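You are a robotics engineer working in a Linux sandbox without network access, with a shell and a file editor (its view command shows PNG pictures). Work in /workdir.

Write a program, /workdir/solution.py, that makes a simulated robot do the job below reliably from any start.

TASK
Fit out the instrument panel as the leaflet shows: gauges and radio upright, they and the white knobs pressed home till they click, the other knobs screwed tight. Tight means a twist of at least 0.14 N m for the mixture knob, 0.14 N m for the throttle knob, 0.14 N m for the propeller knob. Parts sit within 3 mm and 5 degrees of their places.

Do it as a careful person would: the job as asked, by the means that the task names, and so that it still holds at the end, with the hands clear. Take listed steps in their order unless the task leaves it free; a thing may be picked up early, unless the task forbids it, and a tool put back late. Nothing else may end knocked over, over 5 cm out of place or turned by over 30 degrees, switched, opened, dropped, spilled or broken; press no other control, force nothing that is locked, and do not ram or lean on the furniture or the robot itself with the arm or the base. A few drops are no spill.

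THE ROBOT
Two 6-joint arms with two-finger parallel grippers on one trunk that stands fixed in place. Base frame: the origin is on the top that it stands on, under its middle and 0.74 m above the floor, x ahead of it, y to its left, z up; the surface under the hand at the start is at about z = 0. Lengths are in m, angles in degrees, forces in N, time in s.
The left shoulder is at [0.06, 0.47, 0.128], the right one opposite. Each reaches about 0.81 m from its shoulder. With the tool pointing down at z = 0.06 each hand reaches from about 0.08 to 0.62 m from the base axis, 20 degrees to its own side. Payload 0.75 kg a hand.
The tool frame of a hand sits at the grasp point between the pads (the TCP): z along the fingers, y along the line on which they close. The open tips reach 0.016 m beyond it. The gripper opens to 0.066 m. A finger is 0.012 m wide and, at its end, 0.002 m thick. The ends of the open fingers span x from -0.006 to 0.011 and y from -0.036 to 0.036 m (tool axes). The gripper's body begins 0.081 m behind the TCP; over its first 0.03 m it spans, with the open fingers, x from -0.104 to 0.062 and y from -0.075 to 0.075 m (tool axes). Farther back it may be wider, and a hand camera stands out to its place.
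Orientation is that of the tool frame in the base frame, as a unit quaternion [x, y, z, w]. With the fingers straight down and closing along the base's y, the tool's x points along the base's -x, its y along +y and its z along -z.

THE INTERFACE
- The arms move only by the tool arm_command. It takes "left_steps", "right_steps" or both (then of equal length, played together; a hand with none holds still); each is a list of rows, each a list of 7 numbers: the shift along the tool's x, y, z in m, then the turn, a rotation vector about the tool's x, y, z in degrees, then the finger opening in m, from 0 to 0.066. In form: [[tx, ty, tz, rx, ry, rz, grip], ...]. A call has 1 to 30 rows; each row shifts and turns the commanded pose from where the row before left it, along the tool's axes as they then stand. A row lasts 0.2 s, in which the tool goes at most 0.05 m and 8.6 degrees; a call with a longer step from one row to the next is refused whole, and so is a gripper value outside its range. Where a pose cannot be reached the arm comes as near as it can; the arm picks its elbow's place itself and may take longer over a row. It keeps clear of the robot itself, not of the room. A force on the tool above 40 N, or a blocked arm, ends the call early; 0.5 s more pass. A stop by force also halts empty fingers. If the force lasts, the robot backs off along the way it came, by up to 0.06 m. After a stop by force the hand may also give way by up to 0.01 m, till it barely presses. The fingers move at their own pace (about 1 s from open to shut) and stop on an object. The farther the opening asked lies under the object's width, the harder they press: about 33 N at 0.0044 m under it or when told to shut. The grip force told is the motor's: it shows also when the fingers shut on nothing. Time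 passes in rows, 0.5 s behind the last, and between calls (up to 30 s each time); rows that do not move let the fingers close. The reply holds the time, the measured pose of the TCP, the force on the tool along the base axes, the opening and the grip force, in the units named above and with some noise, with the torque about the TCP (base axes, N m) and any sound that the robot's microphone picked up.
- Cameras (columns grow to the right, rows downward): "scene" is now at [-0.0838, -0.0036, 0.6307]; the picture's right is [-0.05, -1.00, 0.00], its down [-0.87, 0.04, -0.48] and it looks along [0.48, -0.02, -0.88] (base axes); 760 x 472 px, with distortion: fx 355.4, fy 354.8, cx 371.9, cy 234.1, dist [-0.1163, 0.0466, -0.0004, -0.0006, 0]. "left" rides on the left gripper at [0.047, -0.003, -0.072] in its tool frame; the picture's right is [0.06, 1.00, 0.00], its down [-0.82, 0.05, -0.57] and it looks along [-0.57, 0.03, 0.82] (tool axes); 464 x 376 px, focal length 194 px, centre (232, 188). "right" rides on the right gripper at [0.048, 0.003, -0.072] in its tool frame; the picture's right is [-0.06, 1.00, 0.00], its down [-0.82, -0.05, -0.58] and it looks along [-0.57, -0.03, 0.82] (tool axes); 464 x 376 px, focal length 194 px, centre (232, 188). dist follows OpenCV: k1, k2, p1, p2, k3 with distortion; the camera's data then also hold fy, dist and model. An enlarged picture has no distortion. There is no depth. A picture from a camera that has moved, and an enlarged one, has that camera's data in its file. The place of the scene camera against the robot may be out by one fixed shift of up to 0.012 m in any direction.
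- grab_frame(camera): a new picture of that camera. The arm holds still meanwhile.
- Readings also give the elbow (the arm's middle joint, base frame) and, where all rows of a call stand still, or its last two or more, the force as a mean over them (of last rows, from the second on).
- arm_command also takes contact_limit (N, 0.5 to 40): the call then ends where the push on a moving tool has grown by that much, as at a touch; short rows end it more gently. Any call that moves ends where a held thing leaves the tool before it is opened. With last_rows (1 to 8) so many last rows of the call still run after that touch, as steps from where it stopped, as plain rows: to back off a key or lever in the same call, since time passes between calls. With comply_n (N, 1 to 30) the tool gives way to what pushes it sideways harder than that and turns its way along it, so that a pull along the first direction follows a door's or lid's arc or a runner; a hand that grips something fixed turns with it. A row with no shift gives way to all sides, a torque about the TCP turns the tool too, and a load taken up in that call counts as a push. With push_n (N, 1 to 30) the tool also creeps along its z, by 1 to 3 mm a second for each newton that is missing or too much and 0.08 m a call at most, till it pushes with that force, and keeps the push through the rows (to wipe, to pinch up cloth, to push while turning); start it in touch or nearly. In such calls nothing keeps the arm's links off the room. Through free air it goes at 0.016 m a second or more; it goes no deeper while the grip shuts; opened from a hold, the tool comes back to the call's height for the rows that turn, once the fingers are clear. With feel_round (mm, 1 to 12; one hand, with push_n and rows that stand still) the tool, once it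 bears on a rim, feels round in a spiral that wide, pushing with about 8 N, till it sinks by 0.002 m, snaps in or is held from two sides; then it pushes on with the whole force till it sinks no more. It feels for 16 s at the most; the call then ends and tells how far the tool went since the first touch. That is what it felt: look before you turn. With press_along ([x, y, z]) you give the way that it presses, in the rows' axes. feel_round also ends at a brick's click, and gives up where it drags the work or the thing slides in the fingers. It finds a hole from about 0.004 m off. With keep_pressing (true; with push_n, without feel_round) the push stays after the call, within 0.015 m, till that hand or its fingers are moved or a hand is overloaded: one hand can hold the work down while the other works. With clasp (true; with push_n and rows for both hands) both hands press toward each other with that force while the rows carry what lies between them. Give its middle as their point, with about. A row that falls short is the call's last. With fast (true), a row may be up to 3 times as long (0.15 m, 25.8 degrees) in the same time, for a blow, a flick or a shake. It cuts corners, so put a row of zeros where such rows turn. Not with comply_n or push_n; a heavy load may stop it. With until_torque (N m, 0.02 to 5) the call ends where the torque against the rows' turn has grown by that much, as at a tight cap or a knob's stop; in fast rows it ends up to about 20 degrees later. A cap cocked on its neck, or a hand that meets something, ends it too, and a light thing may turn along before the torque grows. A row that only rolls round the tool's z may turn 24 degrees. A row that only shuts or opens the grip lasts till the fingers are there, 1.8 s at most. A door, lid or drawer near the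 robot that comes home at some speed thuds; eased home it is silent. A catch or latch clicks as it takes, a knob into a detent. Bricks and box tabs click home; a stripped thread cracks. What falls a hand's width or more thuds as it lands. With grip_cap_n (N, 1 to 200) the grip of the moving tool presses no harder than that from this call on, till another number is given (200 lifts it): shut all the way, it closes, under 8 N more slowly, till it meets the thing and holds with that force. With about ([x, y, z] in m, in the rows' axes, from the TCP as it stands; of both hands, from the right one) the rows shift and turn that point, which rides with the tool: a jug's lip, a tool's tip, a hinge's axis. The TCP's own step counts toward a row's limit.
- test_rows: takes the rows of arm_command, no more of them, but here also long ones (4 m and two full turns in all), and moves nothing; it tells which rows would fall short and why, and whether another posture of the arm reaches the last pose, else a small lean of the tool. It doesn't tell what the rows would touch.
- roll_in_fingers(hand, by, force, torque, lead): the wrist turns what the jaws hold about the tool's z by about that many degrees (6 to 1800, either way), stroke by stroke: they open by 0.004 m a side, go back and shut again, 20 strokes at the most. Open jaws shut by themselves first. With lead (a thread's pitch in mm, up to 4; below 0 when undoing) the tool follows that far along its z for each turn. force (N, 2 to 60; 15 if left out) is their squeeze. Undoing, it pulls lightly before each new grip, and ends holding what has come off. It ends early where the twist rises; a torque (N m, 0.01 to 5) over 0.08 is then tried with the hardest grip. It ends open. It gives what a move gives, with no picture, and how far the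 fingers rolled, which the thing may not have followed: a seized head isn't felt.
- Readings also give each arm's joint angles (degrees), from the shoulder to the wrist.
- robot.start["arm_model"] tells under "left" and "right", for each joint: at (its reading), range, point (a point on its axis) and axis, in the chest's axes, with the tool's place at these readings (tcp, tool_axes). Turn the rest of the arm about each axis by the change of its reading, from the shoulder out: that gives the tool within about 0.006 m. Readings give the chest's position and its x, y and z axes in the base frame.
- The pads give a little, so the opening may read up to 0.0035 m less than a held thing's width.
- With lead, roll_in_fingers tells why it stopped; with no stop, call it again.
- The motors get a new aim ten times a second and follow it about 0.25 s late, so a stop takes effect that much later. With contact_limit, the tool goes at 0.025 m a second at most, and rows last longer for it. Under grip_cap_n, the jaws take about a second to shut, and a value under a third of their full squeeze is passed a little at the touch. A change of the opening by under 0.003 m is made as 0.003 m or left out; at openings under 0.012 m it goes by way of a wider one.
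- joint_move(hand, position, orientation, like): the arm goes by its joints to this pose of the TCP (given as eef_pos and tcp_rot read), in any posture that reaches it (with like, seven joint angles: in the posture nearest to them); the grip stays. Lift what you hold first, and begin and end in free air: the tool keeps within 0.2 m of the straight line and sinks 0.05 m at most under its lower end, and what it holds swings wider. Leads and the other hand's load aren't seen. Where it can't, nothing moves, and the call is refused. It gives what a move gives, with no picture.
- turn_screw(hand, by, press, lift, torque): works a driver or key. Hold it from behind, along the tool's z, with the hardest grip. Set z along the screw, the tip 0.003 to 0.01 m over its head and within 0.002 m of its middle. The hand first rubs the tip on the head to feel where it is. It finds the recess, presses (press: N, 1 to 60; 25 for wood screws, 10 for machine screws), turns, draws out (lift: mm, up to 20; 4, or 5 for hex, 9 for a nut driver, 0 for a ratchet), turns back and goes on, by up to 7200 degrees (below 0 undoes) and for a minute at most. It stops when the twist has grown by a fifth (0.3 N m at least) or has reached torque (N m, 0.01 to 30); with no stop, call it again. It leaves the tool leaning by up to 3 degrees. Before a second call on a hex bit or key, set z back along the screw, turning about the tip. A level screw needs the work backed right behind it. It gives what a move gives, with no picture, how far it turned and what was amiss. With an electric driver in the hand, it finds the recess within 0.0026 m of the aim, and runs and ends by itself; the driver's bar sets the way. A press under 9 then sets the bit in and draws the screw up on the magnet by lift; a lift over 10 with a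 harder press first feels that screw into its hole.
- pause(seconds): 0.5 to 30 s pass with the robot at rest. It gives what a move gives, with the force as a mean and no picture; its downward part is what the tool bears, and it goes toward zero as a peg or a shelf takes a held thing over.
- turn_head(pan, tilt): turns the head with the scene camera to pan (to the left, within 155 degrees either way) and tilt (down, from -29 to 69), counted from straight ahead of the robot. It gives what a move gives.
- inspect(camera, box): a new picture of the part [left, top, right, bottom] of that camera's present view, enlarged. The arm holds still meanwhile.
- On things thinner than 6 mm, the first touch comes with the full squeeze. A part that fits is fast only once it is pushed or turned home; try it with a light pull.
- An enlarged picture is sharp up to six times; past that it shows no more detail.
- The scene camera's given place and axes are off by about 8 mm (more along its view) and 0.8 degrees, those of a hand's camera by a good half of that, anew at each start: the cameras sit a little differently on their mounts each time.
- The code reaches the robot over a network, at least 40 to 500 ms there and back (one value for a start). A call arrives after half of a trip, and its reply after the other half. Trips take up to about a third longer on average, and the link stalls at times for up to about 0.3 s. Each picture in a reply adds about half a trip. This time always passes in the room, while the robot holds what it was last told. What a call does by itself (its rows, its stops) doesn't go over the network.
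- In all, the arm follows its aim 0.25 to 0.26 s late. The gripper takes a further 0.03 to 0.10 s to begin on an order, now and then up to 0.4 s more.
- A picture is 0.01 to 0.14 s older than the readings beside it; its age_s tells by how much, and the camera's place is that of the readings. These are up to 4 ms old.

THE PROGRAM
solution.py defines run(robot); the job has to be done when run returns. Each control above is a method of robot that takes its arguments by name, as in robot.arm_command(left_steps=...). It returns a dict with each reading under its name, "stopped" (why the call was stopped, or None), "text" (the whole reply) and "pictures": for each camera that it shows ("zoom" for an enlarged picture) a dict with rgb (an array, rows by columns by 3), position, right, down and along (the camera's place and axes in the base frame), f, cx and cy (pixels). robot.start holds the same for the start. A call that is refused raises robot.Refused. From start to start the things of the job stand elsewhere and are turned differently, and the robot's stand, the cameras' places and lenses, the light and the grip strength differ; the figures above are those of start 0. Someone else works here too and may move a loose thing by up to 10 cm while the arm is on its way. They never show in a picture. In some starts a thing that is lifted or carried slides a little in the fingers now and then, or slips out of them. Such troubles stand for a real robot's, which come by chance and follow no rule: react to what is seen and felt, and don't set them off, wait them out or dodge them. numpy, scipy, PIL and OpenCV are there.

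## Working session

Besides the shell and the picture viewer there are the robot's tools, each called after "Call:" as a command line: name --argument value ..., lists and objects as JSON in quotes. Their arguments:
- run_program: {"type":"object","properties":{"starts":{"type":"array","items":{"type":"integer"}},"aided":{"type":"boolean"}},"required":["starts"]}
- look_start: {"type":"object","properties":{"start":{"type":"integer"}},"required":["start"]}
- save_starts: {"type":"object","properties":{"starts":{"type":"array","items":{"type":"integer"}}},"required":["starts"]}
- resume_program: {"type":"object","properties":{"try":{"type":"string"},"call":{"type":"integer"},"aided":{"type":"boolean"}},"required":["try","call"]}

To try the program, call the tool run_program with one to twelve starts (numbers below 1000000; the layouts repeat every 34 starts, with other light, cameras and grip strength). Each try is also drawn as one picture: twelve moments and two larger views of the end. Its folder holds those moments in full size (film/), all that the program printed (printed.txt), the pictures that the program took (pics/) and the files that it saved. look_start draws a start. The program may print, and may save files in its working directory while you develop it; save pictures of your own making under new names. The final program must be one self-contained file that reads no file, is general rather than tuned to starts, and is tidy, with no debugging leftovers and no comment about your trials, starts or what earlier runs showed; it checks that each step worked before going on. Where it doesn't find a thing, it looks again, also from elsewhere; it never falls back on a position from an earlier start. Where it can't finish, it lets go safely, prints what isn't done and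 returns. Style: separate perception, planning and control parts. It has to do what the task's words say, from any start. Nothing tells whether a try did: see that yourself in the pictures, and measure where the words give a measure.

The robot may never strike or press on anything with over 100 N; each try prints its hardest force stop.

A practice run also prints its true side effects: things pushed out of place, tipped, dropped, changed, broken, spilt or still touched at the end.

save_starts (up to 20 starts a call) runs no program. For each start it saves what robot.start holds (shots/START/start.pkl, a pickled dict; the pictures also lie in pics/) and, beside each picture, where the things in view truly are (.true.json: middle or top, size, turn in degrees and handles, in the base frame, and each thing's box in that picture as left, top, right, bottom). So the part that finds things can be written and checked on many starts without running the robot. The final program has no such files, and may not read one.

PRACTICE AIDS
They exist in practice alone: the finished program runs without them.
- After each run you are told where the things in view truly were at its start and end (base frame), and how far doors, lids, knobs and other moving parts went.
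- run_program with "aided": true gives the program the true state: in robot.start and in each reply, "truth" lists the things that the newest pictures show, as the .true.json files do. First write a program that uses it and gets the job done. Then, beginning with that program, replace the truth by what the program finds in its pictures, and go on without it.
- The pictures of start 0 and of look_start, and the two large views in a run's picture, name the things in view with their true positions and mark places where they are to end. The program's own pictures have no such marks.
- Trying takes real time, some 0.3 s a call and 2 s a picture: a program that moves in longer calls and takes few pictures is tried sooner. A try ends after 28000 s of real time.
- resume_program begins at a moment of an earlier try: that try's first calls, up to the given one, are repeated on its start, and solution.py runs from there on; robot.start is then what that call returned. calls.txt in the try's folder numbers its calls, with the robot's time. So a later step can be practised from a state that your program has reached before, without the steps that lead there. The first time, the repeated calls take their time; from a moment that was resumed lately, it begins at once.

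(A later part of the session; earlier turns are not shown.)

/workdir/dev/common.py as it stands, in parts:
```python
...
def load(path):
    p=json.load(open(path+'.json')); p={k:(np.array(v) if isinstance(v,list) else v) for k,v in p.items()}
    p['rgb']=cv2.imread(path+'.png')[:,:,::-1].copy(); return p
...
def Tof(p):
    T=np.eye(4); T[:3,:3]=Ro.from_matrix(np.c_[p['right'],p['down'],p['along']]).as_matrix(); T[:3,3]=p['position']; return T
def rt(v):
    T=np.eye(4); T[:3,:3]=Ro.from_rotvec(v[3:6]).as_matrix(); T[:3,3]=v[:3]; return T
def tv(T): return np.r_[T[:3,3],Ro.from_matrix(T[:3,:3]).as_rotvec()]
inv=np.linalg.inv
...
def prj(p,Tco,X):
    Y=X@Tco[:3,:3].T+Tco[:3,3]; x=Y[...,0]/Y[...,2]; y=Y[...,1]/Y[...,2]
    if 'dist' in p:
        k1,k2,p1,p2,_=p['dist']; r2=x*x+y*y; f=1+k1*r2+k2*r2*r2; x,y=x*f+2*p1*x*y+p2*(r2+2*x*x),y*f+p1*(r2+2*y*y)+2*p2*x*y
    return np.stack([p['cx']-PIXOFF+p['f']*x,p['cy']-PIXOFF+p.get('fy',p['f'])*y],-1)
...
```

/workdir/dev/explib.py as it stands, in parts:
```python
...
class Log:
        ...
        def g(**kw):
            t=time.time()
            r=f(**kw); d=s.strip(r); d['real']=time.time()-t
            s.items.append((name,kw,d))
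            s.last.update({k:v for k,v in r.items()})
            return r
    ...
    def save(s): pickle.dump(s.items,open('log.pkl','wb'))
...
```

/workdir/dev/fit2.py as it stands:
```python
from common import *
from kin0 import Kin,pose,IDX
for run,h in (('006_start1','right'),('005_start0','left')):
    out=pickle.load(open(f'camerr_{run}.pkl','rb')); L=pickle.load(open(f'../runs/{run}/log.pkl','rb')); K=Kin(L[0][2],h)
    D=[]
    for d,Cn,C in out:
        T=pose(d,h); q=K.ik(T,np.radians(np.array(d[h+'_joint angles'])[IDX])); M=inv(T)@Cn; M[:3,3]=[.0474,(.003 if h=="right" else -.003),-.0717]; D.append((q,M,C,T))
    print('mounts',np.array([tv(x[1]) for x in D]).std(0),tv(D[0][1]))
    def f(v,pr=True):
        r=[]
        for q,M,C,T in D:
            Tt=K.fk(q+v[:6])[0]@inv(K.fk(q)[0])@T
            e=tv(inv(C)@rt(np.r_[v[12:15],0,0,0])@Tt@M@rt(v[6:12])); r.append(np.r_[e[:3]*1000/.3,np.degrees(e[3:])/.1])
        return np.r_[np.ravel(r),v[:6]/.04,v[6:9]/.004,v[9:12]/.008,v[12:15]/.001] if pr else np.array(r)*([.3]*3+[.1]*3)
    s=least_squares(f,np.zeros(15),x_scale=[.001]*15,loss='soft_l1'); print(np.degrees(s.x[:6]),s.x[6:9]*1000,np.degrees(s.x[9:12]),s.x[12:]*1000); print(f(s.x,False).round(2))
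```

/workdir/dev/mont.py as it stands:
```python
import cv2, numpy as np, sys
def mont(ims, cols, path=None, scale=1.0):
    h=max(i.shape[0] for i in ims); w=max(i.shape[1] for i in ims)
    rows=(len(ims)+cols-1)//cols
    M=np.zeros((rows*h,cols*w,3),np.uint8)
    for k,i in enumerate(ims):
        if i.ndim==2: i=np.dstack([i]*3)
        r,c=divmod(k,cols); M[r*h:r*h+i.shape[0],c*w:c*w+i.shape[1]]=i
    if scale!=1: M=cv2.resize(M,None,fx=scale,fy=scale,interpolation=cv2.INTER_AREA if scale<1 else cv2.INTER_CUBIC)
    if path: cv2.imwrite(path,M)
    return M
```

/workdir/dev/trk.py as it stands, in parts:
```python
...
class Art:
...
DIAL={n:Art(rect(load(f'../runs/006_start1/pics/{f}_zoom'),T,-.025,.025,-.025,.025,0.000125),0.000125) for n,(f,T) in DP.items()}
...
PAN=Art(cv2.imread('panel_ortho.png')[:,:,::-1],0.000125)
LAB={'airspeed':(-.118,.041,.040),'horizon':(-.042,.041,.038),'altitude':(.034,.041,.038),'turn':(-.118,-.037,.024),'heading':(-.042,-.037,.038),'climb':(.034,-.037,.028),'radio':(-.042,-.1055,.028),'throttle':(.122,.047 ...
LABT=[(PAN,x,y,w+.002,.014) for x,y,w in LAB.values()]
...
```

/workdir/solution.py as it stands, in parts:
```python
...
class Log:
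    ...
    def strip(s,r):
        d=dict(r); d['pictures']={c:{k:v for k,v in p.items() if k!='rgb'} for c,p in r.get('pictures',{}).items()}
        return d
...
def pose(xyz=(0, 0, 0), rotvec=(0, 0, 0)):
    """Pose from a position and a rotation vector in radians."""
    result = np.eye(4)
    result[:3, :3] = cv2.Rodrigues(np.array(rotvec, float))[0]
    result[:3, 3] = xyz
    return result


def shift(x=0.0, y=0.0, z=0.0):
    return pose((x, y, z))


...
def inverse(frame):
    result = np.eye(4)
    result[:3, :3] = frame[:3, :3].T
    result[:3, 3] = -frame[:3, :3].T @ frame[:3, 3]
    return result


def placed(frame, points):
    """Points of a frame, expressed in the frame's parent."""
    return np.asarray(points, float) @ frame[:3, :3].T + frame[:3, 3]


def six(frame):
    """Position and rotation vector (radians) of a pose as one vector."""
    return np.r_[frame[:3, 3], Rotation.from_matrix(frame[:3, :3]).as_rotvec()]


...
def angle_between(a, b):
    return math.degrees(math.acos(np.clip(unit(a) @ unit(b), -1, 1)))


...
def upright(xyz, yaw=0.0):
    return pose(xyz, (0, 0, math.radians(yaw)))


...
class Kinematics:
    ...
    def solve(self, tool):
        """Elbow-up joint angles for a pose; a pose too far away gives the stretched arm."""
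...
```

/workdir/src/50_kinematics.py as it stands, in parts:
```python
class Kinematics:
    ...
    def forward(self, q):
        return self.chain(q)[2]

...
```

```bash
cd /workdir; cat > dev/atlas.py <<'E'
# builds the artwork sheet: dials (row 0), labels (rows below), radio face
from trk import *
import base64, io, textwrap
from PIL import Image
RES=1/3000
def down(img,res,x,y,w,h,centre=(0,0)):
    a=Art(img,res,centre); nx,ny=round(w/RES),round(h/RES); H,W=img.shape[:2]
    b=cv2.GaussianBlur(img.astype(np.float32),(0,0),0.25*RES/res)
    u=(x+(np.arange(nx)-(nx-1)/2)*RES)/res+(W-1)/2; v=(-y+(np.arange(ny)-(ny-1)/2)*RES)/res+(H-1)/2
    U,V=np.meshgrid(u.astype(np.float32),v.astype(np.float32)); return cv2.remap(b,U,V,cv2.INTER_LINEAR)
S=np.zeros((144+2*42+(102 if os.path.exists('radio_face.png') else 0),864,3),np.float32)
for i,n in enumerate(['airspeed','horizon','altitude','turn','heading','climb']):
    k=[k for k in DIAL if k.startswith(n)][0]
    t=down(DIAL[k].img,0.000125,0,0,.048,.048); yy,xx=np.mgrid[:144,:144]; r=np.hypot(xx-71.5,yy-71.5)/3
    ring=np.median(t[(r>23.2)&(r<24)],0); white=np.percentile(t[r<22].min(1),99.5)
    dark=np.percentile(t[r<22],15,axis=0) if n!='horizon' else ring*0.6
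    t=np.clip((t-dark)/(white-dark),0,1)*235; t[r>23.3]=0
    t[t.max(2)<28]=0
    S[:144,144*i:144*i+144]=t
for i,(n,(x,y,w)) in enumerate(LAB.items()):
    t=down(PAN.img,0.000125,x,y,.048,.014).mean(2); bg=np.percentile(t,25); fg=np.percentile(t,98)
    t=np.clip((t-bg)/(fg-bg),0,1); t[t<0.15]=0; t[:,np.abs(np.arange(144)-71.5)/3000>w/2+.001]=0
    r,c=divmod(i,6); S[144+42*r:186+42*r,144*c:144*c+144]=t[...,None]*235
if os.path.exists('radio_face.png'):
    t=cv2.imread('radio_face.png')[:,:,::-1].astype(np.float32); S[228:330,:330]=t
px=S.reshape(-1,3); 
grey=np.array([[v]*3 for v in (0,60,120,180,235)],np.float32)
sat=px[(px.max(1)-px.min(1))>35]
cv2.setRNGSeed(1)
_,_,cen=cv2.kmeans(sat[np.random.RandomState(0).rand(len(sat))<np.where((sat[:,2]>sat[:,0]),0.25,1)],11,None,(3,50,0.1),8,cv2.KMEANS_PP_CENTERS)
pal=np.r_[grey,cen]; idx=((px[:,None]-pal[None])**2).sum(2); idx[(px.max(1)-px.min(1))<35,5:]=1e9; idx=idx.argmin(1).reshape(S.shape[:2]).astype(np.uint8)
im=Image.fromarray(idx,'P'); im.putpalette(pal.round().astype(np.uint8).ravel().tolist()); buf=io.BytesIO(); im.save(buf,'PNG',optimize=True,bits=4)
open('../tmp/atlas.png','wb').write(buf.getvalue()); s=base64.b64encode(buf.getvalue()).decode(); print(len(s),S.shape)
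open('../src/90_sheet.py','w').write('# The printing on the dials, the panel and the radio, as one PNG sheet at three pixels a millimetre.\nSHEET = """\n'+'\n'.join(textwrap.wrap(s,120))+'\n"""\n')
cv2.imwrite('../tmp/m.png',cv2.resize(cv2.imread('../tmp/atlas.png'),None,fx=1.8,fy=1.8,interpolation=cv2.INTER_CUBIC))
E
cd dev; python3 atlas.py
```

```text
21628 (228, 864, 3)
```

View /workdir/tmp/m.png

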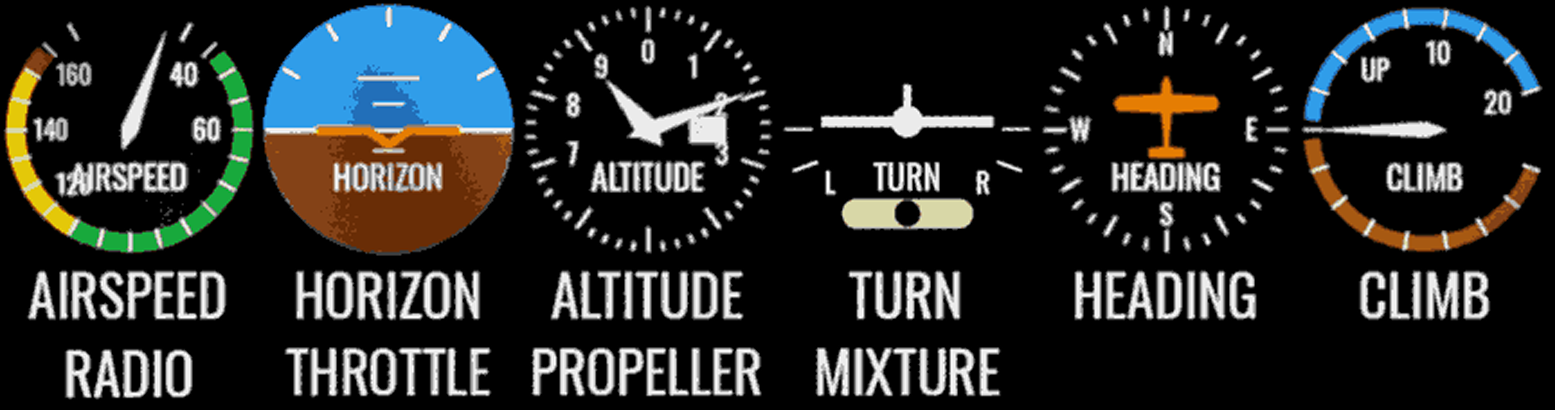

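```bash
cd /workdir; python3 - <<'E'
s=open('dev/atlas.py').read()
a=s.index("sat=px["); b=s.index("pal=np.r_")
s=s[:a]+"cen=np.array([(40,140,215),(130,62,18),(230,125,0),(30,170,60),(230,200,0),(200,35,35),(218,218,168),(140,195,232),(180,150,125)],np.float32)\n"+s[b:]
s=s.replace("idx[(px.max(1)-px.min(1))<35,5:]=1e9;","idx[(px.max(1)-px.min(1))<35,5:]=1e9; idx[(px.max(1)-px.min(1))>65,:5]=1e9;")
s=s.replace("t[t.max(2)<28]=0","t[t.max(2)<45]=0")
open('dev/atlas.py','w').write(s)
E
cd dev; python3 atlas.py
cat > ../src/00_head.py <<'E'
"""Fit out the instrument panel: six gauges, the radio, two white knobs and three screw knobs.

Perception finds the panel and the parts with the scene camera and measures them with the hand cameras.
Planning picks an arm, a grasp and a free path. Control moves the soft arms and seats each part.
"""
import base64
import itertools
import math
from dataclasses import dataclass, field

import cv2
import numpy as np
from scipy.optimize import least_squares
from scipy.spatial.transform import Rotation
E
cat > ../src/20_sight.py <<'E'
# ======================================================================================
# Perception: pictures, printed artwork, outlines and pose fitting
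# ======================================================================================

def camera_pose(picture):
    """The camera's pose as the robot reads it."""
    frame = pose(picture["position"])
    frame[:3, :3] = Rotation.from_matrix(np.c_[picture["right"], picture["down"], picture["along"]]).as_matrix()
    return frame


class Sight:
    """A picture and the pose of its camera in the world."""

    def __init__(self, picture, frame, blind=None):
        self.rgb = np.asarray(picture["rgb"], np.float32)
        self.size = np.array(self.rgb.shape[1::-1])
        self.frame = frame
        self.focal = np.array([picture["f"], picture.get("fy", picture["f"])])
        self.centre = np.array([picture["cx"], picture["cy"]]) - 0.5
        self.lens = picture.get("dist", (0, 0, 0, 0))[:4]
        self.clear = np.ones(self.rgb.shape[:2], np.float32)
        for body in blind or ():
            self.cover(body)

    def project(self, points):
        """Pixels of world points; points behind the camera land far outside the picture."""
        local = placed(inverse(self.frame), points)
        flat = np.clip(local[..., :2] / np.maximum(local[..., 2:], 1e-4), -3, 3)
        x, y = flat[..., 0], flat[..., 1]
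        k1, k2, p1, p2 = self.lens
        r2 = x * x + y * y
        radial = 1 + k1 * r2 + k2 * r2 * r2
        bent = np.stack([x * radial + 2 * p1 * x * y + p2 * (r2 + 2 * x * x),
                         y * radial + 2 * p2 * x * y + p1 * (r2 + 2 * y * y)], -1)
        return self.centre + self.focal * bent

    def read(self, image, pixels, border=cv2.BORDER_REPLICATE):
        """Values of an image of this view at a grid or a list of pixels."""
        grid = np.asarray(pixels, np.float32)
        values = cv2.remap(image, grid.reshape(-1, grid.shape[-2], 2), None, cv2.INTER_LINEAR, borderMode=border)
        return values.reshape(grid.shape[:-1] + image.shape[2:])

    def shows(self, pixels):
        return self.read(self.clear, pixels, cv2.BORDER_CONSTANT) > 0.99

    def cover(self, corners):
        """Mark what a convex body hides."""
        hull = cv2.convexHull(np.round(self.project(corners)).astype(np.int32))
        cv2.fillConvexPoly(self.clear, hull, 0.0)

    def footprint(self, frame):
        """Pixels per metre along a frame's x and y, as a 2 x 2 matrix."""
        pixels = self.project(placed(frame, [(0, 0, 0), (0.001, 0, 0), (0, 0.001, 0)]))
        return (pixels[1:] - pixels[0]).T / 0.001

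    def flattened(self, frame, columns, rows, pitch, image=None):
        """The frame's xy plane seen square on, and the picture's pixels for it."""
        pixels = self.project(placed(frame, lattice(columns, rows, pitch)))
        return self.read(self.rgb if image is None else image, pixels), pixels


def lattice(columns, rows, pitch):
    """Points of a picture that lies centred on the xy plane, y up."""
    xs, ys = (np.arange(columns) - (columns - 1) / 2) * pitch, ((rows - 1) / 2 - np.arange(rows)) * pitch
    return np.stack(np.broadcast_arrays(xs[None], ys[:, None], 0.0), -1)


class Artwork:
    """A printed patch of the sheet."""

    PITCH = 1 / 3000
    sheet = None

    def __init__(self, left, top, width, height):
        self.cut = np.s_[top:top + height, left:left + width]
        self.tiles = {}

    @property
    def image(self):
        if Artwork.sheet is None:
            coded = np.frombuffer(base64.b64decode(SHEET), np.uint8)
            Artwork.sheet = cv2.imdecode(coded, cv2.IMREAD_COLOR)[..., ::-1].astype(np.float32)
        return Artwork.sheet[self.cut]

    def tile(self, x, y, width, height, pitch, yaw=0.0):
        """Part of the artwork as a camera with that pitch on it would show it."""
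        key = (x, y, width, height, pitch, yaw)
        if key not in self.tiles:
            soft = cv2.GaussianBlur(self.image, (0, 0), 0.55 * pitch / self.PITCH, borderType=cv2.BORDER_REPLICATE)
            points = placed(upright((x, y, 0), -yaw), lattice(round(width / pitch), round(height / pitch), pitch))
            pixels = points[..., :2] * (1, -1) / self.PITCH + (np.array(soft.shape[1::-1]) - 1) / 2
            self.tiles[key] = cv2.remap(soft, pixels.astype(np.float32), None, cv2.INTER_LINEAR,
                                        borderMode=cv2.BORDER_REPLICATE)
        return self.tiles[key]


def peak_offset(before, at, after):
    """Where the parabola through three neighbouring values peaks."""
    bend = before - 2 * at + after
    return np.clip(0.5 * (before - after) / np.minimum(bend, -1e-6), -1, 1)


class Print:
    """Artwork at a place on a thing, measured tile by tile. A mark is (point, pixel, weight)."""

    def __init__(self, artwork, centre, tiles):
        self.artwork, self.centre, self.tiles = artwork, np.array(centre, float), tiles

    def marks(self, sight, frame, reach):
        results = [self.match(sight, frame, tile, reach) for tile in self.tiles]
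        return [result for result in results if result], sum(result is not None for result in results)

    def match(self, sight, frame, tile, reach):
        """A mark; False where the tile is in view but not there; None where it cannot be judged."""
        x, y, width, height = tile
        point = self.centre + (x, y, 0)
        spot = frame @ pose(point)
        rim = placed(spot, [(u * width / 2, v * height / 2, 0) for u, v in ((0, 0), (1, 0), (-1, 0), (0, 1), (0, -1))])
        facing = angle_between(sight.frame[:3, 3] - spot[:3, 3], spot[:3, 2])
        if facing > 72 or not sight.shows(sight.project(rim)).all():
            return None
        scale = sight.footprint(spot)
        grain = abs(np.linalg.det(scale)) ** -0.5
        pitch = Artwork.PITCH * 2 ** (max(0, math.floor(2 * math.log2(grain / Artwork.PITCH))) / 2)
        if min(width, height) < 5 * pitch:
            return None
        pattern = self.artwork.tile(x, y, width, height, pitch)
        if pattern.std((0, 1)).max() < 12:
            return None
        margin = max(2, math.ceil(reach / pitch)) + 1
        seen, _ = sight.flattened(spot, pattern.shape[1] + 2 * margin, pattern.shape[0] + 2 * margin, pitch)
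        scores = cv2.matchTemplate(seen, pattern, cv2.TM_CCOEFF_NORMED)
        _, score, _, (column, row) = cv2.minMaxLoc(scores[1:-1, 1:-1])
        if score < 0.7:
            return False
        found = np.array([column + 1 + peak_offset(*scores[row + 1, column:column + 3]) - margin,
                          margin - row - 1 - peak_offset(*scores[row:row + 3, column + 1]), 0]) * pitch
        down, right = np.gradient(pattern, axis=(0, 1))
        slopes = np.c_[right.ravel(), -down.ravel()]
        strengths, axes = np.linalg.eigh(slopes.T @ slopes)
        sharpness = axes * np.sqrt(2 * np.maximum(strengths, 0) / strengths.sum()) @ axes.T
        return point, sight.project(placed(spot, found)), sharpness @ np.linalg.inv(scale) / (0.2 * max(pitch, grain))


@dataclass
class Fit:
    """A measured pose, how many of the marks in view agree with it, and how well they pin it down."""
    frame: np.ndarray
    agreeing: int
    in_view: int
    information: np.ndarray

    @property
    def share(self):
        return self.agreeing / max(self.in_view, 1)


def fit_pose(sights, frame, features, reaches, spread):
    """Refine a pose on its features. spread is the doubt about it: metres and degrees along its own axes."""
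    spread = np.r_[spread[:3], np.radians(spread[3:])]
    change, agreeing, in_view, information = np.zeros(6), 0, 0, np.zeros((6, 6))
    for reach in reaches:
        groups, in_view = [], 0
        for sight in sights:
            results = [feature.marks(sight, frame @ pose(change[:3], change[3:]), reach) for feature in features]
            in_view += sum(count for _, count in results)
            marks = [mark for found, _ in results for mark in found]
            if marks:
                groups.append((sight, *map(np.array, zip(*marks))))
        if not groups:
            return Fit(frame, 0, in_view, np.zeros((6, 6)))

        def misses(values):
            moved = frame @ pose(values[:3], values[3:])
            return np.concatenate([np.einsum("nij,nj->ni", weights, sight.project(placed(moved, points)) - pixels)
                                   for sight, points, pixels, weights in groups])

        for softness in (30, 10, 4, 2, 2, 2):
            miss = misses(change)
            trust = (1 + (miss ** 2).sum(1, keepdims=True) / softness ** 2) ** -0.5
            slopes = np.array([((misses(change + 1e-5 * axis) - miss) * trust).ravel() / 1e-5 for axis in np.eye(6)])
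            information = slopes @ slopes.T
            pull = slopes @ (miss * trust).ravel() + change / spread ** 2
            change = change - np.linalg.solve(information + np.diag(spread ** -2.0), pull)
        agreeing = int((np.linalg.norm(misses(change), axis=1) < 4).sum())
    return Fit(frame @ pose(change[:3], change[3:]), agreeing, in_view, information)
E
cat > /workdir/dev/build.py <<'E'
# build.py [extra files...]: concatenates src/*.py (+ extras) into solution.py ; lib.py is src alone for dev imports
import sys,glob,os
os.chdir('/workdir')
parts=[open(f).read().strip('\n') for f in sorted(glob.glob('src/*.py'))]
def join(ps):
    out=ps[0]
    for p in ps[1:]: out+='\n\n\n'+p
    return out+'\n'
open('dev/lib.py','w').write(join(parts))
if len(sys.argv)>1:
    extra=[open('dev/'+f).read() for f in sys.argv[1:] if f!='final']
    open('solution.py','w').write(join(parts+extra))
E
```

```text
19552 (228, 864, 3)
```

```bash
cd /workdir/dev; python3 build.py; python3 fit2.py | grep -v '^ \[' | head; python3 - <<'E'
from common import *
L=pickle.load(open('../runs/005_start0/log.pkl','rb'))
for i in range(163,175): print(i,L[i][0],L[i][2].get('left_grip_width'))
ims=[cv2.resize(cv2.imread(f'../runs/005_start0/pics/{n}_left.png'),None,fx=2,fy=2,interpolation=cv2.INTER_CUBIC)[240:] for n in (166,168,170,173)]
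ims=[np.clip((i/255.)**0.55*255,0,255).astype(np.uint8) for i in ims]
mont(ims,2,'../tmp/m.png',1)
E
```

```text
mounts [0.     0.     0.     0.0012 0.0011 0.0007] [ 0.0474  0.003  -0.0717 -0.4682 -0.4983  1.5756]
[-0.3975 -0.0141 -0.0308  1.3165  1.0488  1.0107] [-0.9394  0.0708 -3.3714] [ 0.2563 -0.0081  0.0517] [ 4.4732 -1.5293 -0.4678]
[[-0.16  1.54 -2.    0.1  -0.17 -0.15]
mounts [0.     0.     0.     0.0009 0.0011 0.0008] [ 0.0474 -0.003  -0.0717 -0.4891 -0.4606  1.4599]
[ 0.4292 -0.0997 -0.3112 -0.8714  0.0875 -1.7531] [ 2.8907 -1.2566  2.5538] [0.3427 0.2408 0.2117] [ 0.1645  0.064  -0.1346]
[[-0.31 -0.29 -0.09 -0.02  0.02  0.04]Traceback (most recent call last):
  File "<stdin>", line 3, in <module>
IndexError: list index out of range
```

View /workdir/tmp/m.png

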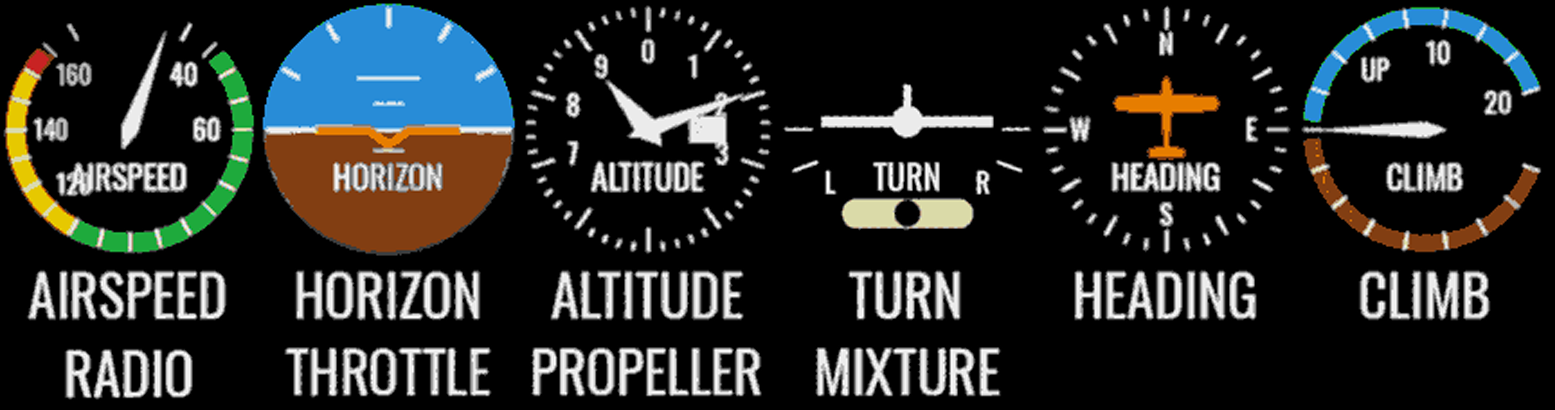

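```bash
cd /workdir/dev; python3 - <<'E'
from common import *
L=pickle.load(open('../runs/005_start0/log.pkl','rb'))
for i in range(len(L)-11,len(L)): print(i,L[i][0],L[i][2].get('left_grip_width'))
ims=[cv2.resize(cv2.imread(f'../runs/005_start0/pics/{n}_left.png'),None,fx=2,fy=2,interpolation=cv2.INTER_CUBIC)[240:] for n in (166,168,170,173)]
ims=[np.clip((i/255.)**0.55*255,0,255).astype(np.uint8) for i in ims]
mont(ims,2,'../tmp/m.png',1)
E
```

```text
139 inspect None
140 arm_command 0.066
141 arm_command 0.0502
142 grab_frame None
143 arm_command 0.03
144 grab_frame None
145 arm_command 0.0149
146 grab_frame None
147 arm_command 0.0
148 grab_frame None
149 inspect None
```

View /workdir/tmp/m.png

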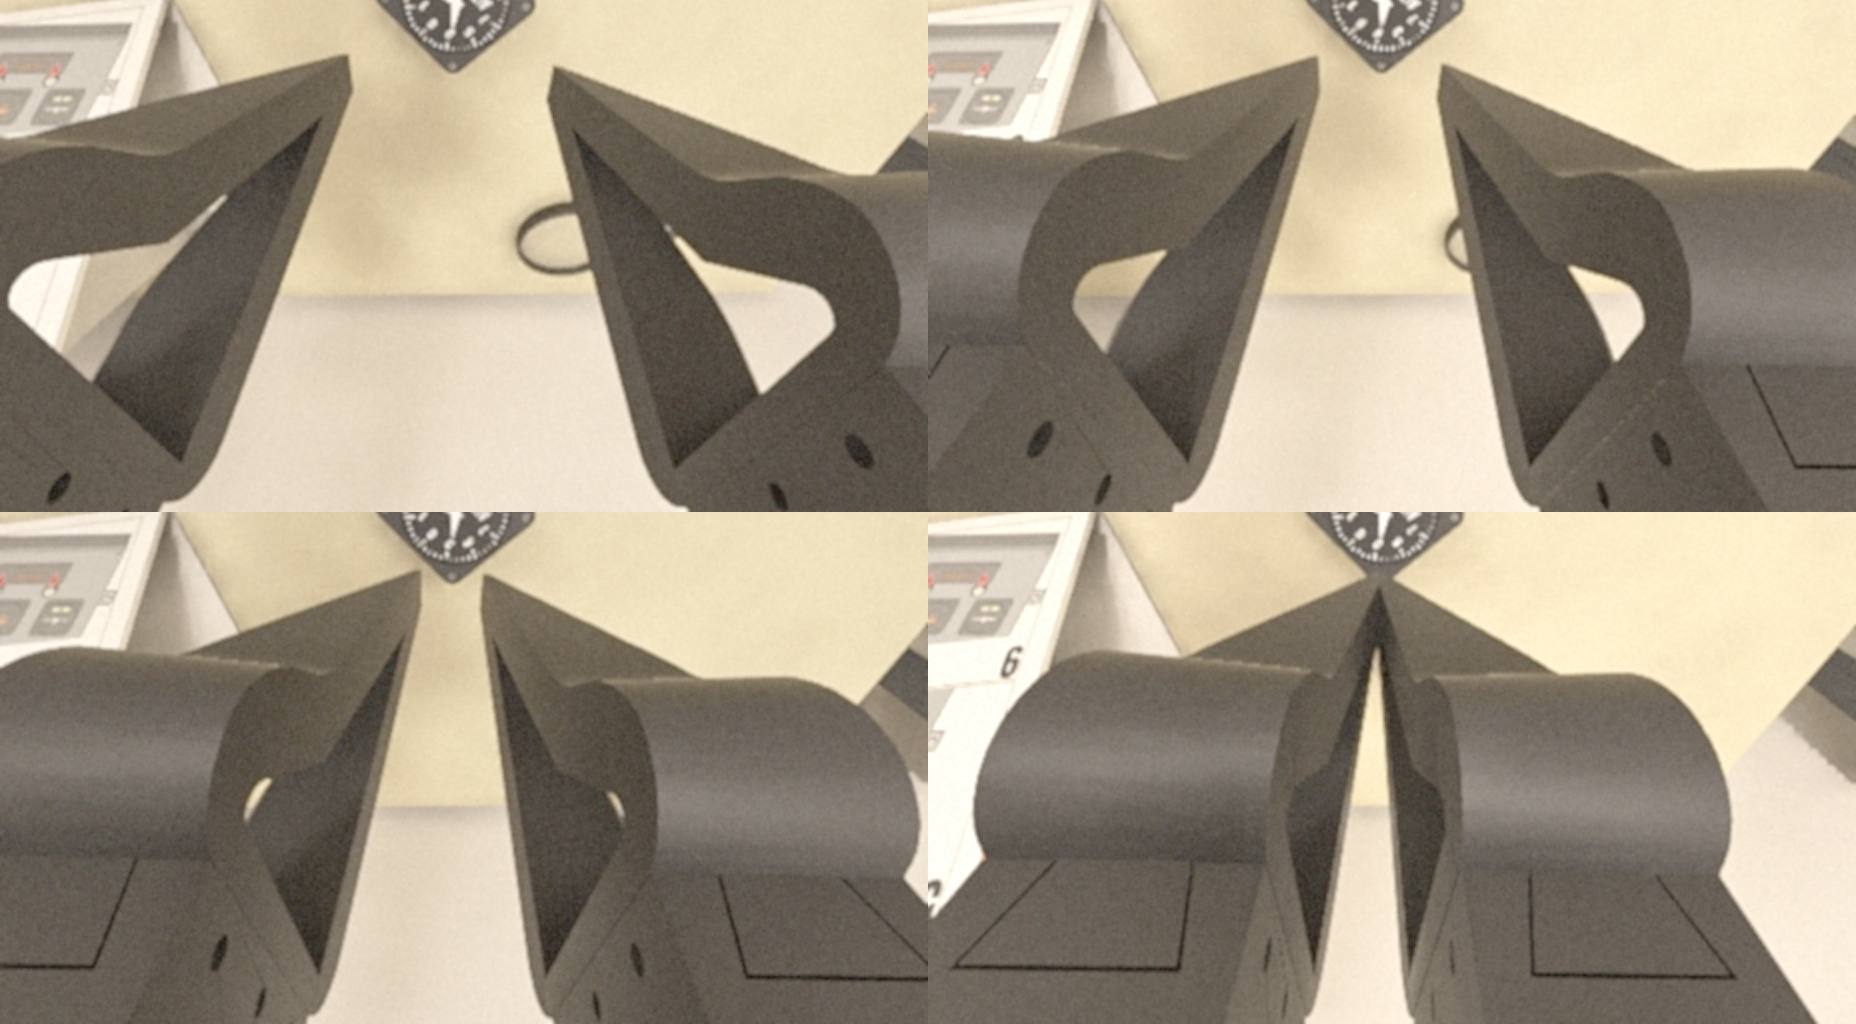

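```bash
cd /workdir/dev; python3 - <<'E'
from common import *
M=np.eye(4); M[:3,:3]=Ro.from_matrix([[0.06,-0.8166,-0.574],[0.9982,0.0488,0.0349],[-0.0005,-0.5751,0.8181]]).as_matrix(); M[:3,3]=[.0474,-.003,-.0717]
print(tv(M))
M=M@rt(np.r_[.00289,-.00126,.00255,np.radians([.34,.24,.21])])
p={'f':193.5,'cx':232,'cy':188}
W=[.0502,.03,.0149]
def tri(px,s):
    px=np.array([[(u-(928 if i==1 else 0))/2-.25,(v-(512 if i==2 else 0))/2+120-.25] for i,(u,v) in enumerate(px)])
    r=least_squares(lambda X:(prj(p,inv(M),np.array([X+[0,s*w/2,0] for w in W]))-px).ravel(),[0,0,0.],x_scale=.001); return (r.x*1000).round(1),abs(r.fun).max().round(1)
for n,px,s in [('tipnear L',[(347,55),(1317,58),(420,571)],-1),('tipfar L',[(353,90),(1319,93),(421,606)],-1),('tipnear R',[(555,66),(1442,63),(484,574)],1),('tipfar R',[(548,100),(1438,98),(481,608)],1),
 ('knee L',[(160,155),(1185,160),(325,672)],-1),('knee R',[(715,180),(1560,176),(570,686)],1),('hole far L',[(182,462),(1188,465),(320,974)],-1),('hole far R',[(675,468),(1529,468),(545,976)],1),('hole tip L',[(322,116),(1297,120),(404,634)],-1),('hole tip R',[(574,128),(1457,127),(494,638)],1)]:
    print(n,tri(px,s))
E
```

```text
[ 0.0474 -0.003  -0.0717 -0.4906 -0.4612  1.4595]
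tipnear L (array([ 8. , -0.4, 19.4]), np.float64(0.2))
tipfar L (array([-2.3, -0.4, 20.8]), np.float64(0.3))
tipnear R (array([ 8.2,  0.3, 19.5]), np.float64(0.2))
tipfar R (array([-1.6,  0.5, 19.8]), np.float64(0.2))
knee L (array([ 19.7,  -6. , -35.5]), np.float64(0.8))
knee R (array([ 18.1,   7. , -33.9]), np.float64(0.2))
hole far L (array([-18.3,  -7.6, -51.6]), np.float64(1.0))
hole far R (array([-17.4,   7.2, -51.8]), np.float64(0.9))
hole tip L (array([ 1. , -2.4,  2.2]), np.float64(0.7))
hole tip R (array([1.3, 2.3, 1.7]), np.float64(0.5))
```

```bash
cd /workdir/dev; cat > fing.py <<'E'
from common import *
M=np.eye(4); M[:3,:3]=Ro.from_rotvec([-0.4906,-0.4612,1.4595]).as_matrix(); M[:3,3]=[.0474,-.003,-.0717]
M=M@rt(np.r_[.00289,-.00126,.00255,np.radians([.34,.24,.21])]); M[2,3]-=0.0037
p={'f':193.5,'cx':232,'cy':188}
from scipy.ndimage import map_coordinates as mc
ims={w:cv2.imread(f'../runs/005_start0/pics/{n}_left.png').astype(float).mean(2) for w,n in ((.0502,166),(.03,168),(.0149,170),(.066,155),(.06601,141))}
def edge(A,B,ts):
    A=np.array(A)/1000;B=np.array(B)/1000
    for it in range(4):
        D=[]
        for w,im in ims.items():
          for s in(-1,1):
            f=lambda P:prj(p,inv(M),P*[1,s,1]+[0,s*w/2,0])
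            for t in ts:
                u=f(A+(B-A)*t); d=f(A+(B-A)*(t+.01))-u; n=np.array([d[1],-d[0]])/np.linalg.norm(d); k=np.arange(-6,6.01,.25) if it<2 else np.arange(-3,3.01,.25)
                pr=mc(im,(u[None]+k[:,None]*n)[:,::-1].T,order=1); g=np.abs(pr[6:]-pr[:-6]); i=g.argmax()
                if g[i]>60: g2=np.maximum(g-.5*g[i],0); D.append((w,s,t,u+n*(g2*k[3:-3]).sum()/g2.sum(),n))
        def r(v): return np.r_[[(prj(p,inv(M),((A+v[:3])*(1-t)+(B+v[3:])*t)*[1,s,1]+[0,s*w/2,0])-u)@n for w,s,t,u,n in D],v*20]
        s_=least_squares(r,np.zeros(6),x_scale=.001,loss='soft_l1',f_scale=.3); A=A+s_.x[:3];B=B+s_.x[3:]
    print((A*1000).round(1),(B*1000).round(1),len(D),np.std(s_.fun).round(2))
edge([8,1.5,16],[16,20,-20],np.linspace(.1,.9,8))
edge([-2,.4,16],[-12,4,-20],np.linspace(.1,.9,8))
edge([-12,4,-20],[-20,7,-55],np.linspace(.1,.9,8))
edge([8,.4,16],[-2,.4,16],np.linspace(.25,.75,3))
E
python3 fing.py
```

```text
[ 6.2 -1.9 24.8] [ 15.2  17.9 -19.8] 62 0.13
[-0.6 -0.2 17.1] [-13.8   3.5 -16.8] 74 0.23
[-13.4   3.4 -16.4] [-24.2   6.4 -46.1] 78 0.17
[ 7.8 -0.  15.5] [-2.1  0.1 15.9] 28 0.13
```

```bash
cd /workdir
python3 - <<'E'
s=open('/workdir/src/20_sight.py').read()
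new='''class Edges:
    """Edges of a thing, found where a mix of the colours drops from the thing to what lies behind it."""

    def __init__(self, mix, contrast, segments):
        self.mix, self.contrast, self.segments = np.array(mix, np.float32), contrast, np.array(segments, float)

    def border(self, sight, frame):
        """The edges as pairs of ends, running clockwise round the thing in the picture."""
        return self.segments

    def marks(self, sight, frame, reach):
        ends = self.border(sight, frame)
        pixels = sight.project(placed(frame, ends))
        lengths = np.minimum(np.linalg.norm(pixels[:, 1] - pixels[:, 0], axis=1), 2000)
        passed = np.r_[0, np.cumsum(lengths)]
        stations = np.linspace(0, passed[-1], int(np.clip(passed[-1] / 3, 12, 90)), endpoint=False) + 1e-3
        index = np.minimum(np.searchsorted(passed, stations) - 1, len(ends) - 1)
        part = ((stations - passed[index]) / np.maximum(lengths[index], 1e-3))[:, None]
        points = ends[index, 0] * (1 - part) + ends[index, 1] * part
        along = (pixels[index, 1] - pixels[index, 0]) / np.maximum(lengths[index], 1e-3)[:, None]
        outward = along[:, ::-1] * (1, -1)
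        centres = sight.project(placed(frame, points))
        scale = sight.focal[0] / np.linalg.norm(placed(frame, points.mean(0)) - sight.frame[:3, 3])
        span = max(2.0, reach * scale)
        steps = np.arange(-span - 2, span + 2.01, 0.5)
        probes = centres[:, None] + steps[None, :, None] * outward[:, None]
        visible = sight.shows(centres[:, None] + np.array([-2, 2])[None, :, None] * outward[:, None]).all(1)
        profile = sum(sight.read(sight.rgb, probes + side * along[:, None]) for side in (-1, 0, 1)) @ self.mix / 3
        drop = profile[:, :-6] - profile[:, 6:]
        best = (drop[:, 1:-1] * (1 - 0.4 * (steps[4:-4] / span) ** 2)).argmax(1) + 1
        before, at, after = (drop[np.arange(len(drop)), best + k] for k in (-1, 0, 1))
        found = centres + (steps[best + 3] + 0.5 * peak_offset(before, at, after))[:, None] * outward
        good = visible & (at > self.contrast * sight.light) & (at >= np.maximum(before, after) - 1)
        blur = max(0.35, 0.00012 * scale)
        return [(points[i], found[i], np.outer(outward[i], outward[i]) / blur) for i in np.flatnonzero(good)], \\
            int(visible.sum())


class Outline(Edges):
    """The silhouette of a convex body, given by its corners."""

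    def border(self, sight, frame):
        pixels = sight.project(placed(frame, self.segments)).astype(np.float32)
        ring = self.segments[cv2.convexHull(pixels, returnPoints=False).ravel()]
        return np.stack([ring, np.roll(ring, -1, 0)], 1)


@dataclass
class Fit:'''
s=s.replace("@dataclass\nclass Fit:",new)
s=s.replace("        self.clear = np.ones(","        self.light = np.percentile(self.rgb[::4, ::4, 1], 90).clip(100, 200) / 200\n        self.clear = np.ones(")
open('/workdir/src/20_sight.py','w').write(s)
E
cat > src/30_things.py <<'E'
# ======================================================================================
# Perception: what the things look like and what room they take
# ======================================================================================

DARK, RED, BLUE, WHITE = (-0.4, -0.4, -0.2), (1, -1, 0), (-1, 0, 1), (0, 0, 1)


def ring(radius, z, count=24):
    angles = np.linspace(0, 2 * np.pi, count, endpoint=False)
    return np.c_[radius * np.cos(angles), radius * np.sin(angles), np.full(count, z)]


@dataclass
class Solid:
    """A box or a cylinder about the origin of a frame."""
    frame: np.ndarray
    half: tuple
    is_round: bool = False

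    def at(self, frame):
        return Solid(frame @ self.frame, self.half, self.is_round)

    def corners(self, margin=0.0):
        x, y, z = np.add(self.half, margin)
        if self.is_round:
            return placed(self.frame, np.r_[ring(x, -z, 12), ring(x, z, 12)])
        return placed(self.frame, list(itertools.product((-x, x), (-y, y), (-z, z))))

    def distance(self, points):
        local = np.abs(placed(inverse(self.frame), points))
        if self.is_round:
            beyond = np.stack([np.hypot(local[..., 0], local[..., 1]), local[..., 2]], -1) - self.half[1:]
        else:
            beyond = local - self.half
        return np.linalg.norm(np.maximum(beyond, 0), axis=-1) + np.minimum(beyond.max(-1), 0)


def box(width, depth, bottom, top, x=0.0, y=0.0):
    return Solid(shift(x, y, (bottom + top) / 2), (width / 2, depth / 2, (top - bottom) / 2))


def post(radius, bottom, top, x=0.0, y=0.0):
    return Solid(shift(x, y, (bottom + top) / 2), (radius, radius, (top - bottom) / 2), True)


class Panel:
    """The panel's frame lies at the middle of its top: x to the right and y up, as its labels read."""

    HEIGHT, WIDTH, DEPTH = 0.05, 0.330, 0.235
    HOLE, SLOT = (0.0457, 0.0457), (0.1007, 0.0267)
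    SHAFT_TOP = 0.030
    # Name: the place's x and y, its label's y and width.
    PLACES = {
        "airspeed": (-0.118, 0.076, 0.041, 0.040), "horizon": (-0.042, 0.076, 0.041, 0.038),
        "altitude": (0.034, 0.076, 0.041, 0.038), "turn": (-0.118, -0.002, -0.037, 0.024),
        "heading": (-0.042, -0.002, -0.037, 0.038), "climb": (0.034, -0.002, -0.037, 0.028),
        "radio": (-0.042, -0.078, -0.1055, 0.028), "throttle": (0.122, 0.074, 0.047, 0.042),
        "propeller": (0.122, 0.004, -0.023, 0.046), "mixture": (0.122, -0.066, -0.093, 0.038)}

    def __init__(self):
        self.frame = None
        self.words, self.letters = [], []
        for index, (x, _, y, width) in enumerate(self.PLACES.values()):
            artwork = Artwork(144 * (index % 6), 144 + 42 * (index // 6), 144, 42)
            self.words.append(Print(artwork, (x, y, 0), [(0, 0, width + 0.002, 0.014)]))
            self.letters.append(Print(artwork, (x, y, 0), [(k * width / 3, 0, width / 3 + 0.002, 0.013)
                                                           for k in (-1, 0, 1)]))

    def place(self, name, z=0.0):
        return shift(*self.PLACES[name][:2], z)

    def solids(self):
        shafts = [post(0.005, 0, self.SHAFT_TOP, *self.PLACES[name][:2]) for name in list(self.PLACES)[7:]]
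        return [solid.at(self.frame) for solid in (box(self.WIDTH, self.DEPTH, -self.HEIGHT, 0),
                                                   box(self.WIDTH + 0.044, 0.026, -self.HEIGHT, -0.042), *shafts)]

    def measure(self, sights, frame, reach, spread):
        if reach > 0.003:
            frame = fit_pose(sights, frame, self.words, (reach, reach / 3), spread).frame
        return fit_pose(sights, frame, self.letters, (0.002, 0.001), spread)


class Hand:
    """The gripper in its tool frame."""

    TIP = 0.016
    OPEN = 0.066
    # Corners of the finger on the +y side, y counted from its pad.
    FINGER = np.array([(0.008, 0, TIP), (-0.002, 0, TIP), (0.008, 0.002, TIP), (-0.002, 0.002, TIP),
                       (0.019, 0.006, -0.036), (-0.022, 0.006, -0.036), (0.019, 0.025, -0.036),
                       (-0.018, 0.025, -0.036)])
    ROOT = np.array(list(itertools.product((-0.028, 0.028), (0.006, 0.036), (-0.036, -0.085))))
    BODY = [box(0.075, 0.15, -0.13, -0.081, x=-0.002), box(0.07, 0.05, -0.135, -0.081, x=-0.07),
            box(0.026, 0.026, -0.095, -0.062, x=0.05)]
    TIP_EDGES = np.array([[(0.0152, 0.0179, -0.0198), (0.0082, 0.0025, 0.015)],
                          [(0.0068, 0, 0.0157), (-0.001, 0, 0.0158)],
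                          [(-0.0018, 0.0001, 0.014), (-0.0138, 0.0035, -0.0168)]])

    @staticmethod
    def both_sides(points, opening):
        return [(points + (0, opening / 2, 0)) * (1, side, 1) for side in (-1, 1)]

    @classmethod
    def fingers(cls, opening):
        """The convex pieces that hide things from the hand's camera."""
        root = cls.ROOT * (1, 1, 0) + (0, 0, -0.04)
        return cls.both_sides(cls.FINGER, opening) + cls.both_sides(np.r_[root, root * (0.7, 1, 1.5)], opening)

    @classmethod
    def tips(cls, opening):
        left, right = cls.both_sides(cls.TIP_EDGES, opening)
        return Edges(DARK, 25, np.r_[left, right[:, ::-1]])

    @classmethod
    def skin(cls, opening):
        """Points spread over the gripper, for judging its clearance."""
        finger = np.concatenate([cls.FINGER[:4] * (1 - t) + cls.FINGER[4:] * t for t in (0, 0.15, 0.3, 0.5, 0.75, 1)])
        finger = np.r_[finger, (finger[0::2] + finger[1::2]) / 2, cls.ROOT]
        grid = np.array(list(itertools.product((-1, 0, 1), (-1, -0.5, 0, 0.5, 1), (-1, 1))))
        return np.concatenate(cls.both_sides(finger, opening) + [placed(s.frame, grid * s.half) for s in cls.BODY])
E
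cat > src/45_calibration.py <<'E'
class Calibration:
    """How an arm and its camera truly lie against their readings, learnt from views of the panel and the fingertips.

    The errors are six joint offsets, a shift of the arm's foot and a shift and turn of the camera on its mount.
    """

    MOUNTS = {"left": pose((0.0474, -0.003, -0.0717), (-0.4906, -0.4612, 1.4595)),
              "right": pose((0.0474, 0.003, -0.0717), (-0.4693, -0.4993, 1.5755))}
    DOUBT = np.array([2.0] * 6 + [0.012, 0.012, 0.003] + [0.004] * 3 + [0.007] * 3)
    SCATTER = np.array([0.0003] * 3 + [0.0012] * 3)

    def __init__(self, kinematics, hand):
        self.kinematics, self.mount = kinematics, self.MOUNTS[hand]
        self.errors = np.zeros(15)
        self.panel_views, self.tip_views = [], []

    def tool(self, q, errors=None):
        errors = self.errors if errors is None else errors
        return pose(errors[6:9]) @ self.kinematics.forward(q + errors[:6])

    def camera_on_tool(self, errors=None):
        errors = self.errors if errors is None else errors
        return self.mount @ pose(errors[9:12], errors[12:])

    def joints(self, tool):
        return self.kinematics.solve(pose(-self.errors[6:9]) @ tool) - self.errors[:6]

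    def weighed(self, sight, fit):
        """A fitted pose in the camera's frame, and the weight that its miss deserves."""
        doubt = np.linalg.inv(fit.information + np.eye(6)) + np.diag(self.SCATTER ** 2)
        return inverse(sight.frame) @ fit.frame, np.linalg.cholesky(np.linalg.inv(doubt)).T

    def learn(self, panel_frame):
        def misses(errors):
            camera = self.camera_on_tool(errors)
            panel = [weight @ six(inverse(self.tool(q, errors) @ camera @ seen) @ panel_frame)
                     for q, seen, weight in self.panel_views]
            tips = [weight @ six(inverse(camera @ seen)) for seen, weight in self.tip_views]
            return np.concatenate(panel + tips + [errors / self.DOUBT])

        self.errors = least_squares(misses, self.errors, x_scale=self.DOUBT, loss="soft_l1", f_scale=3).x
E
mv src/50_kinematics.py src/40_kinematics.py
cd dev; python3 - <<'E'
from common import *
for m in ([[0.06,-0.8166,-0.574],[0.9982,0.0488,0.0349],[-0.0005,-0.5751,0.8181]],[[-0.0596,-0.8164,-0.5744],[0.9982,-0.0489,-0.0342],[-0.0001,-0.5754,0.8179]]): print(Ro.from_matrix(m).as_rotvec())
# mount from many starts
from kin0 import pose as ps
for h in('left','right'):
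    A=[];
    for n in range(34):
        s=pickle.load(open(f'../shots/{n}/start.pkl','rb')); T=ps(s,h); C=Tof(s['pictures'][h]); A.append(tv(inv(T)@C))
    A=np.array(A); print(h,A.mean(0).round(5),A.std(0).round(5))
E
```

```text
[-0.4906 -0.4612  1.4595]
[-0.4695 -0.4982  1.5742]
left [ 0.0476 -0.0029 -0.072  -0.4901 -0.4607  1.4596] [0.0004 0.0004 0.0001 0.0015 0.0013 0.0011]
right [ 0.0476  0.0028 -0.0714 -0.4687 -0.4978  1.5747] [0.0011 0.001  0.0007 0.0018 0.0013 0.0012]
```

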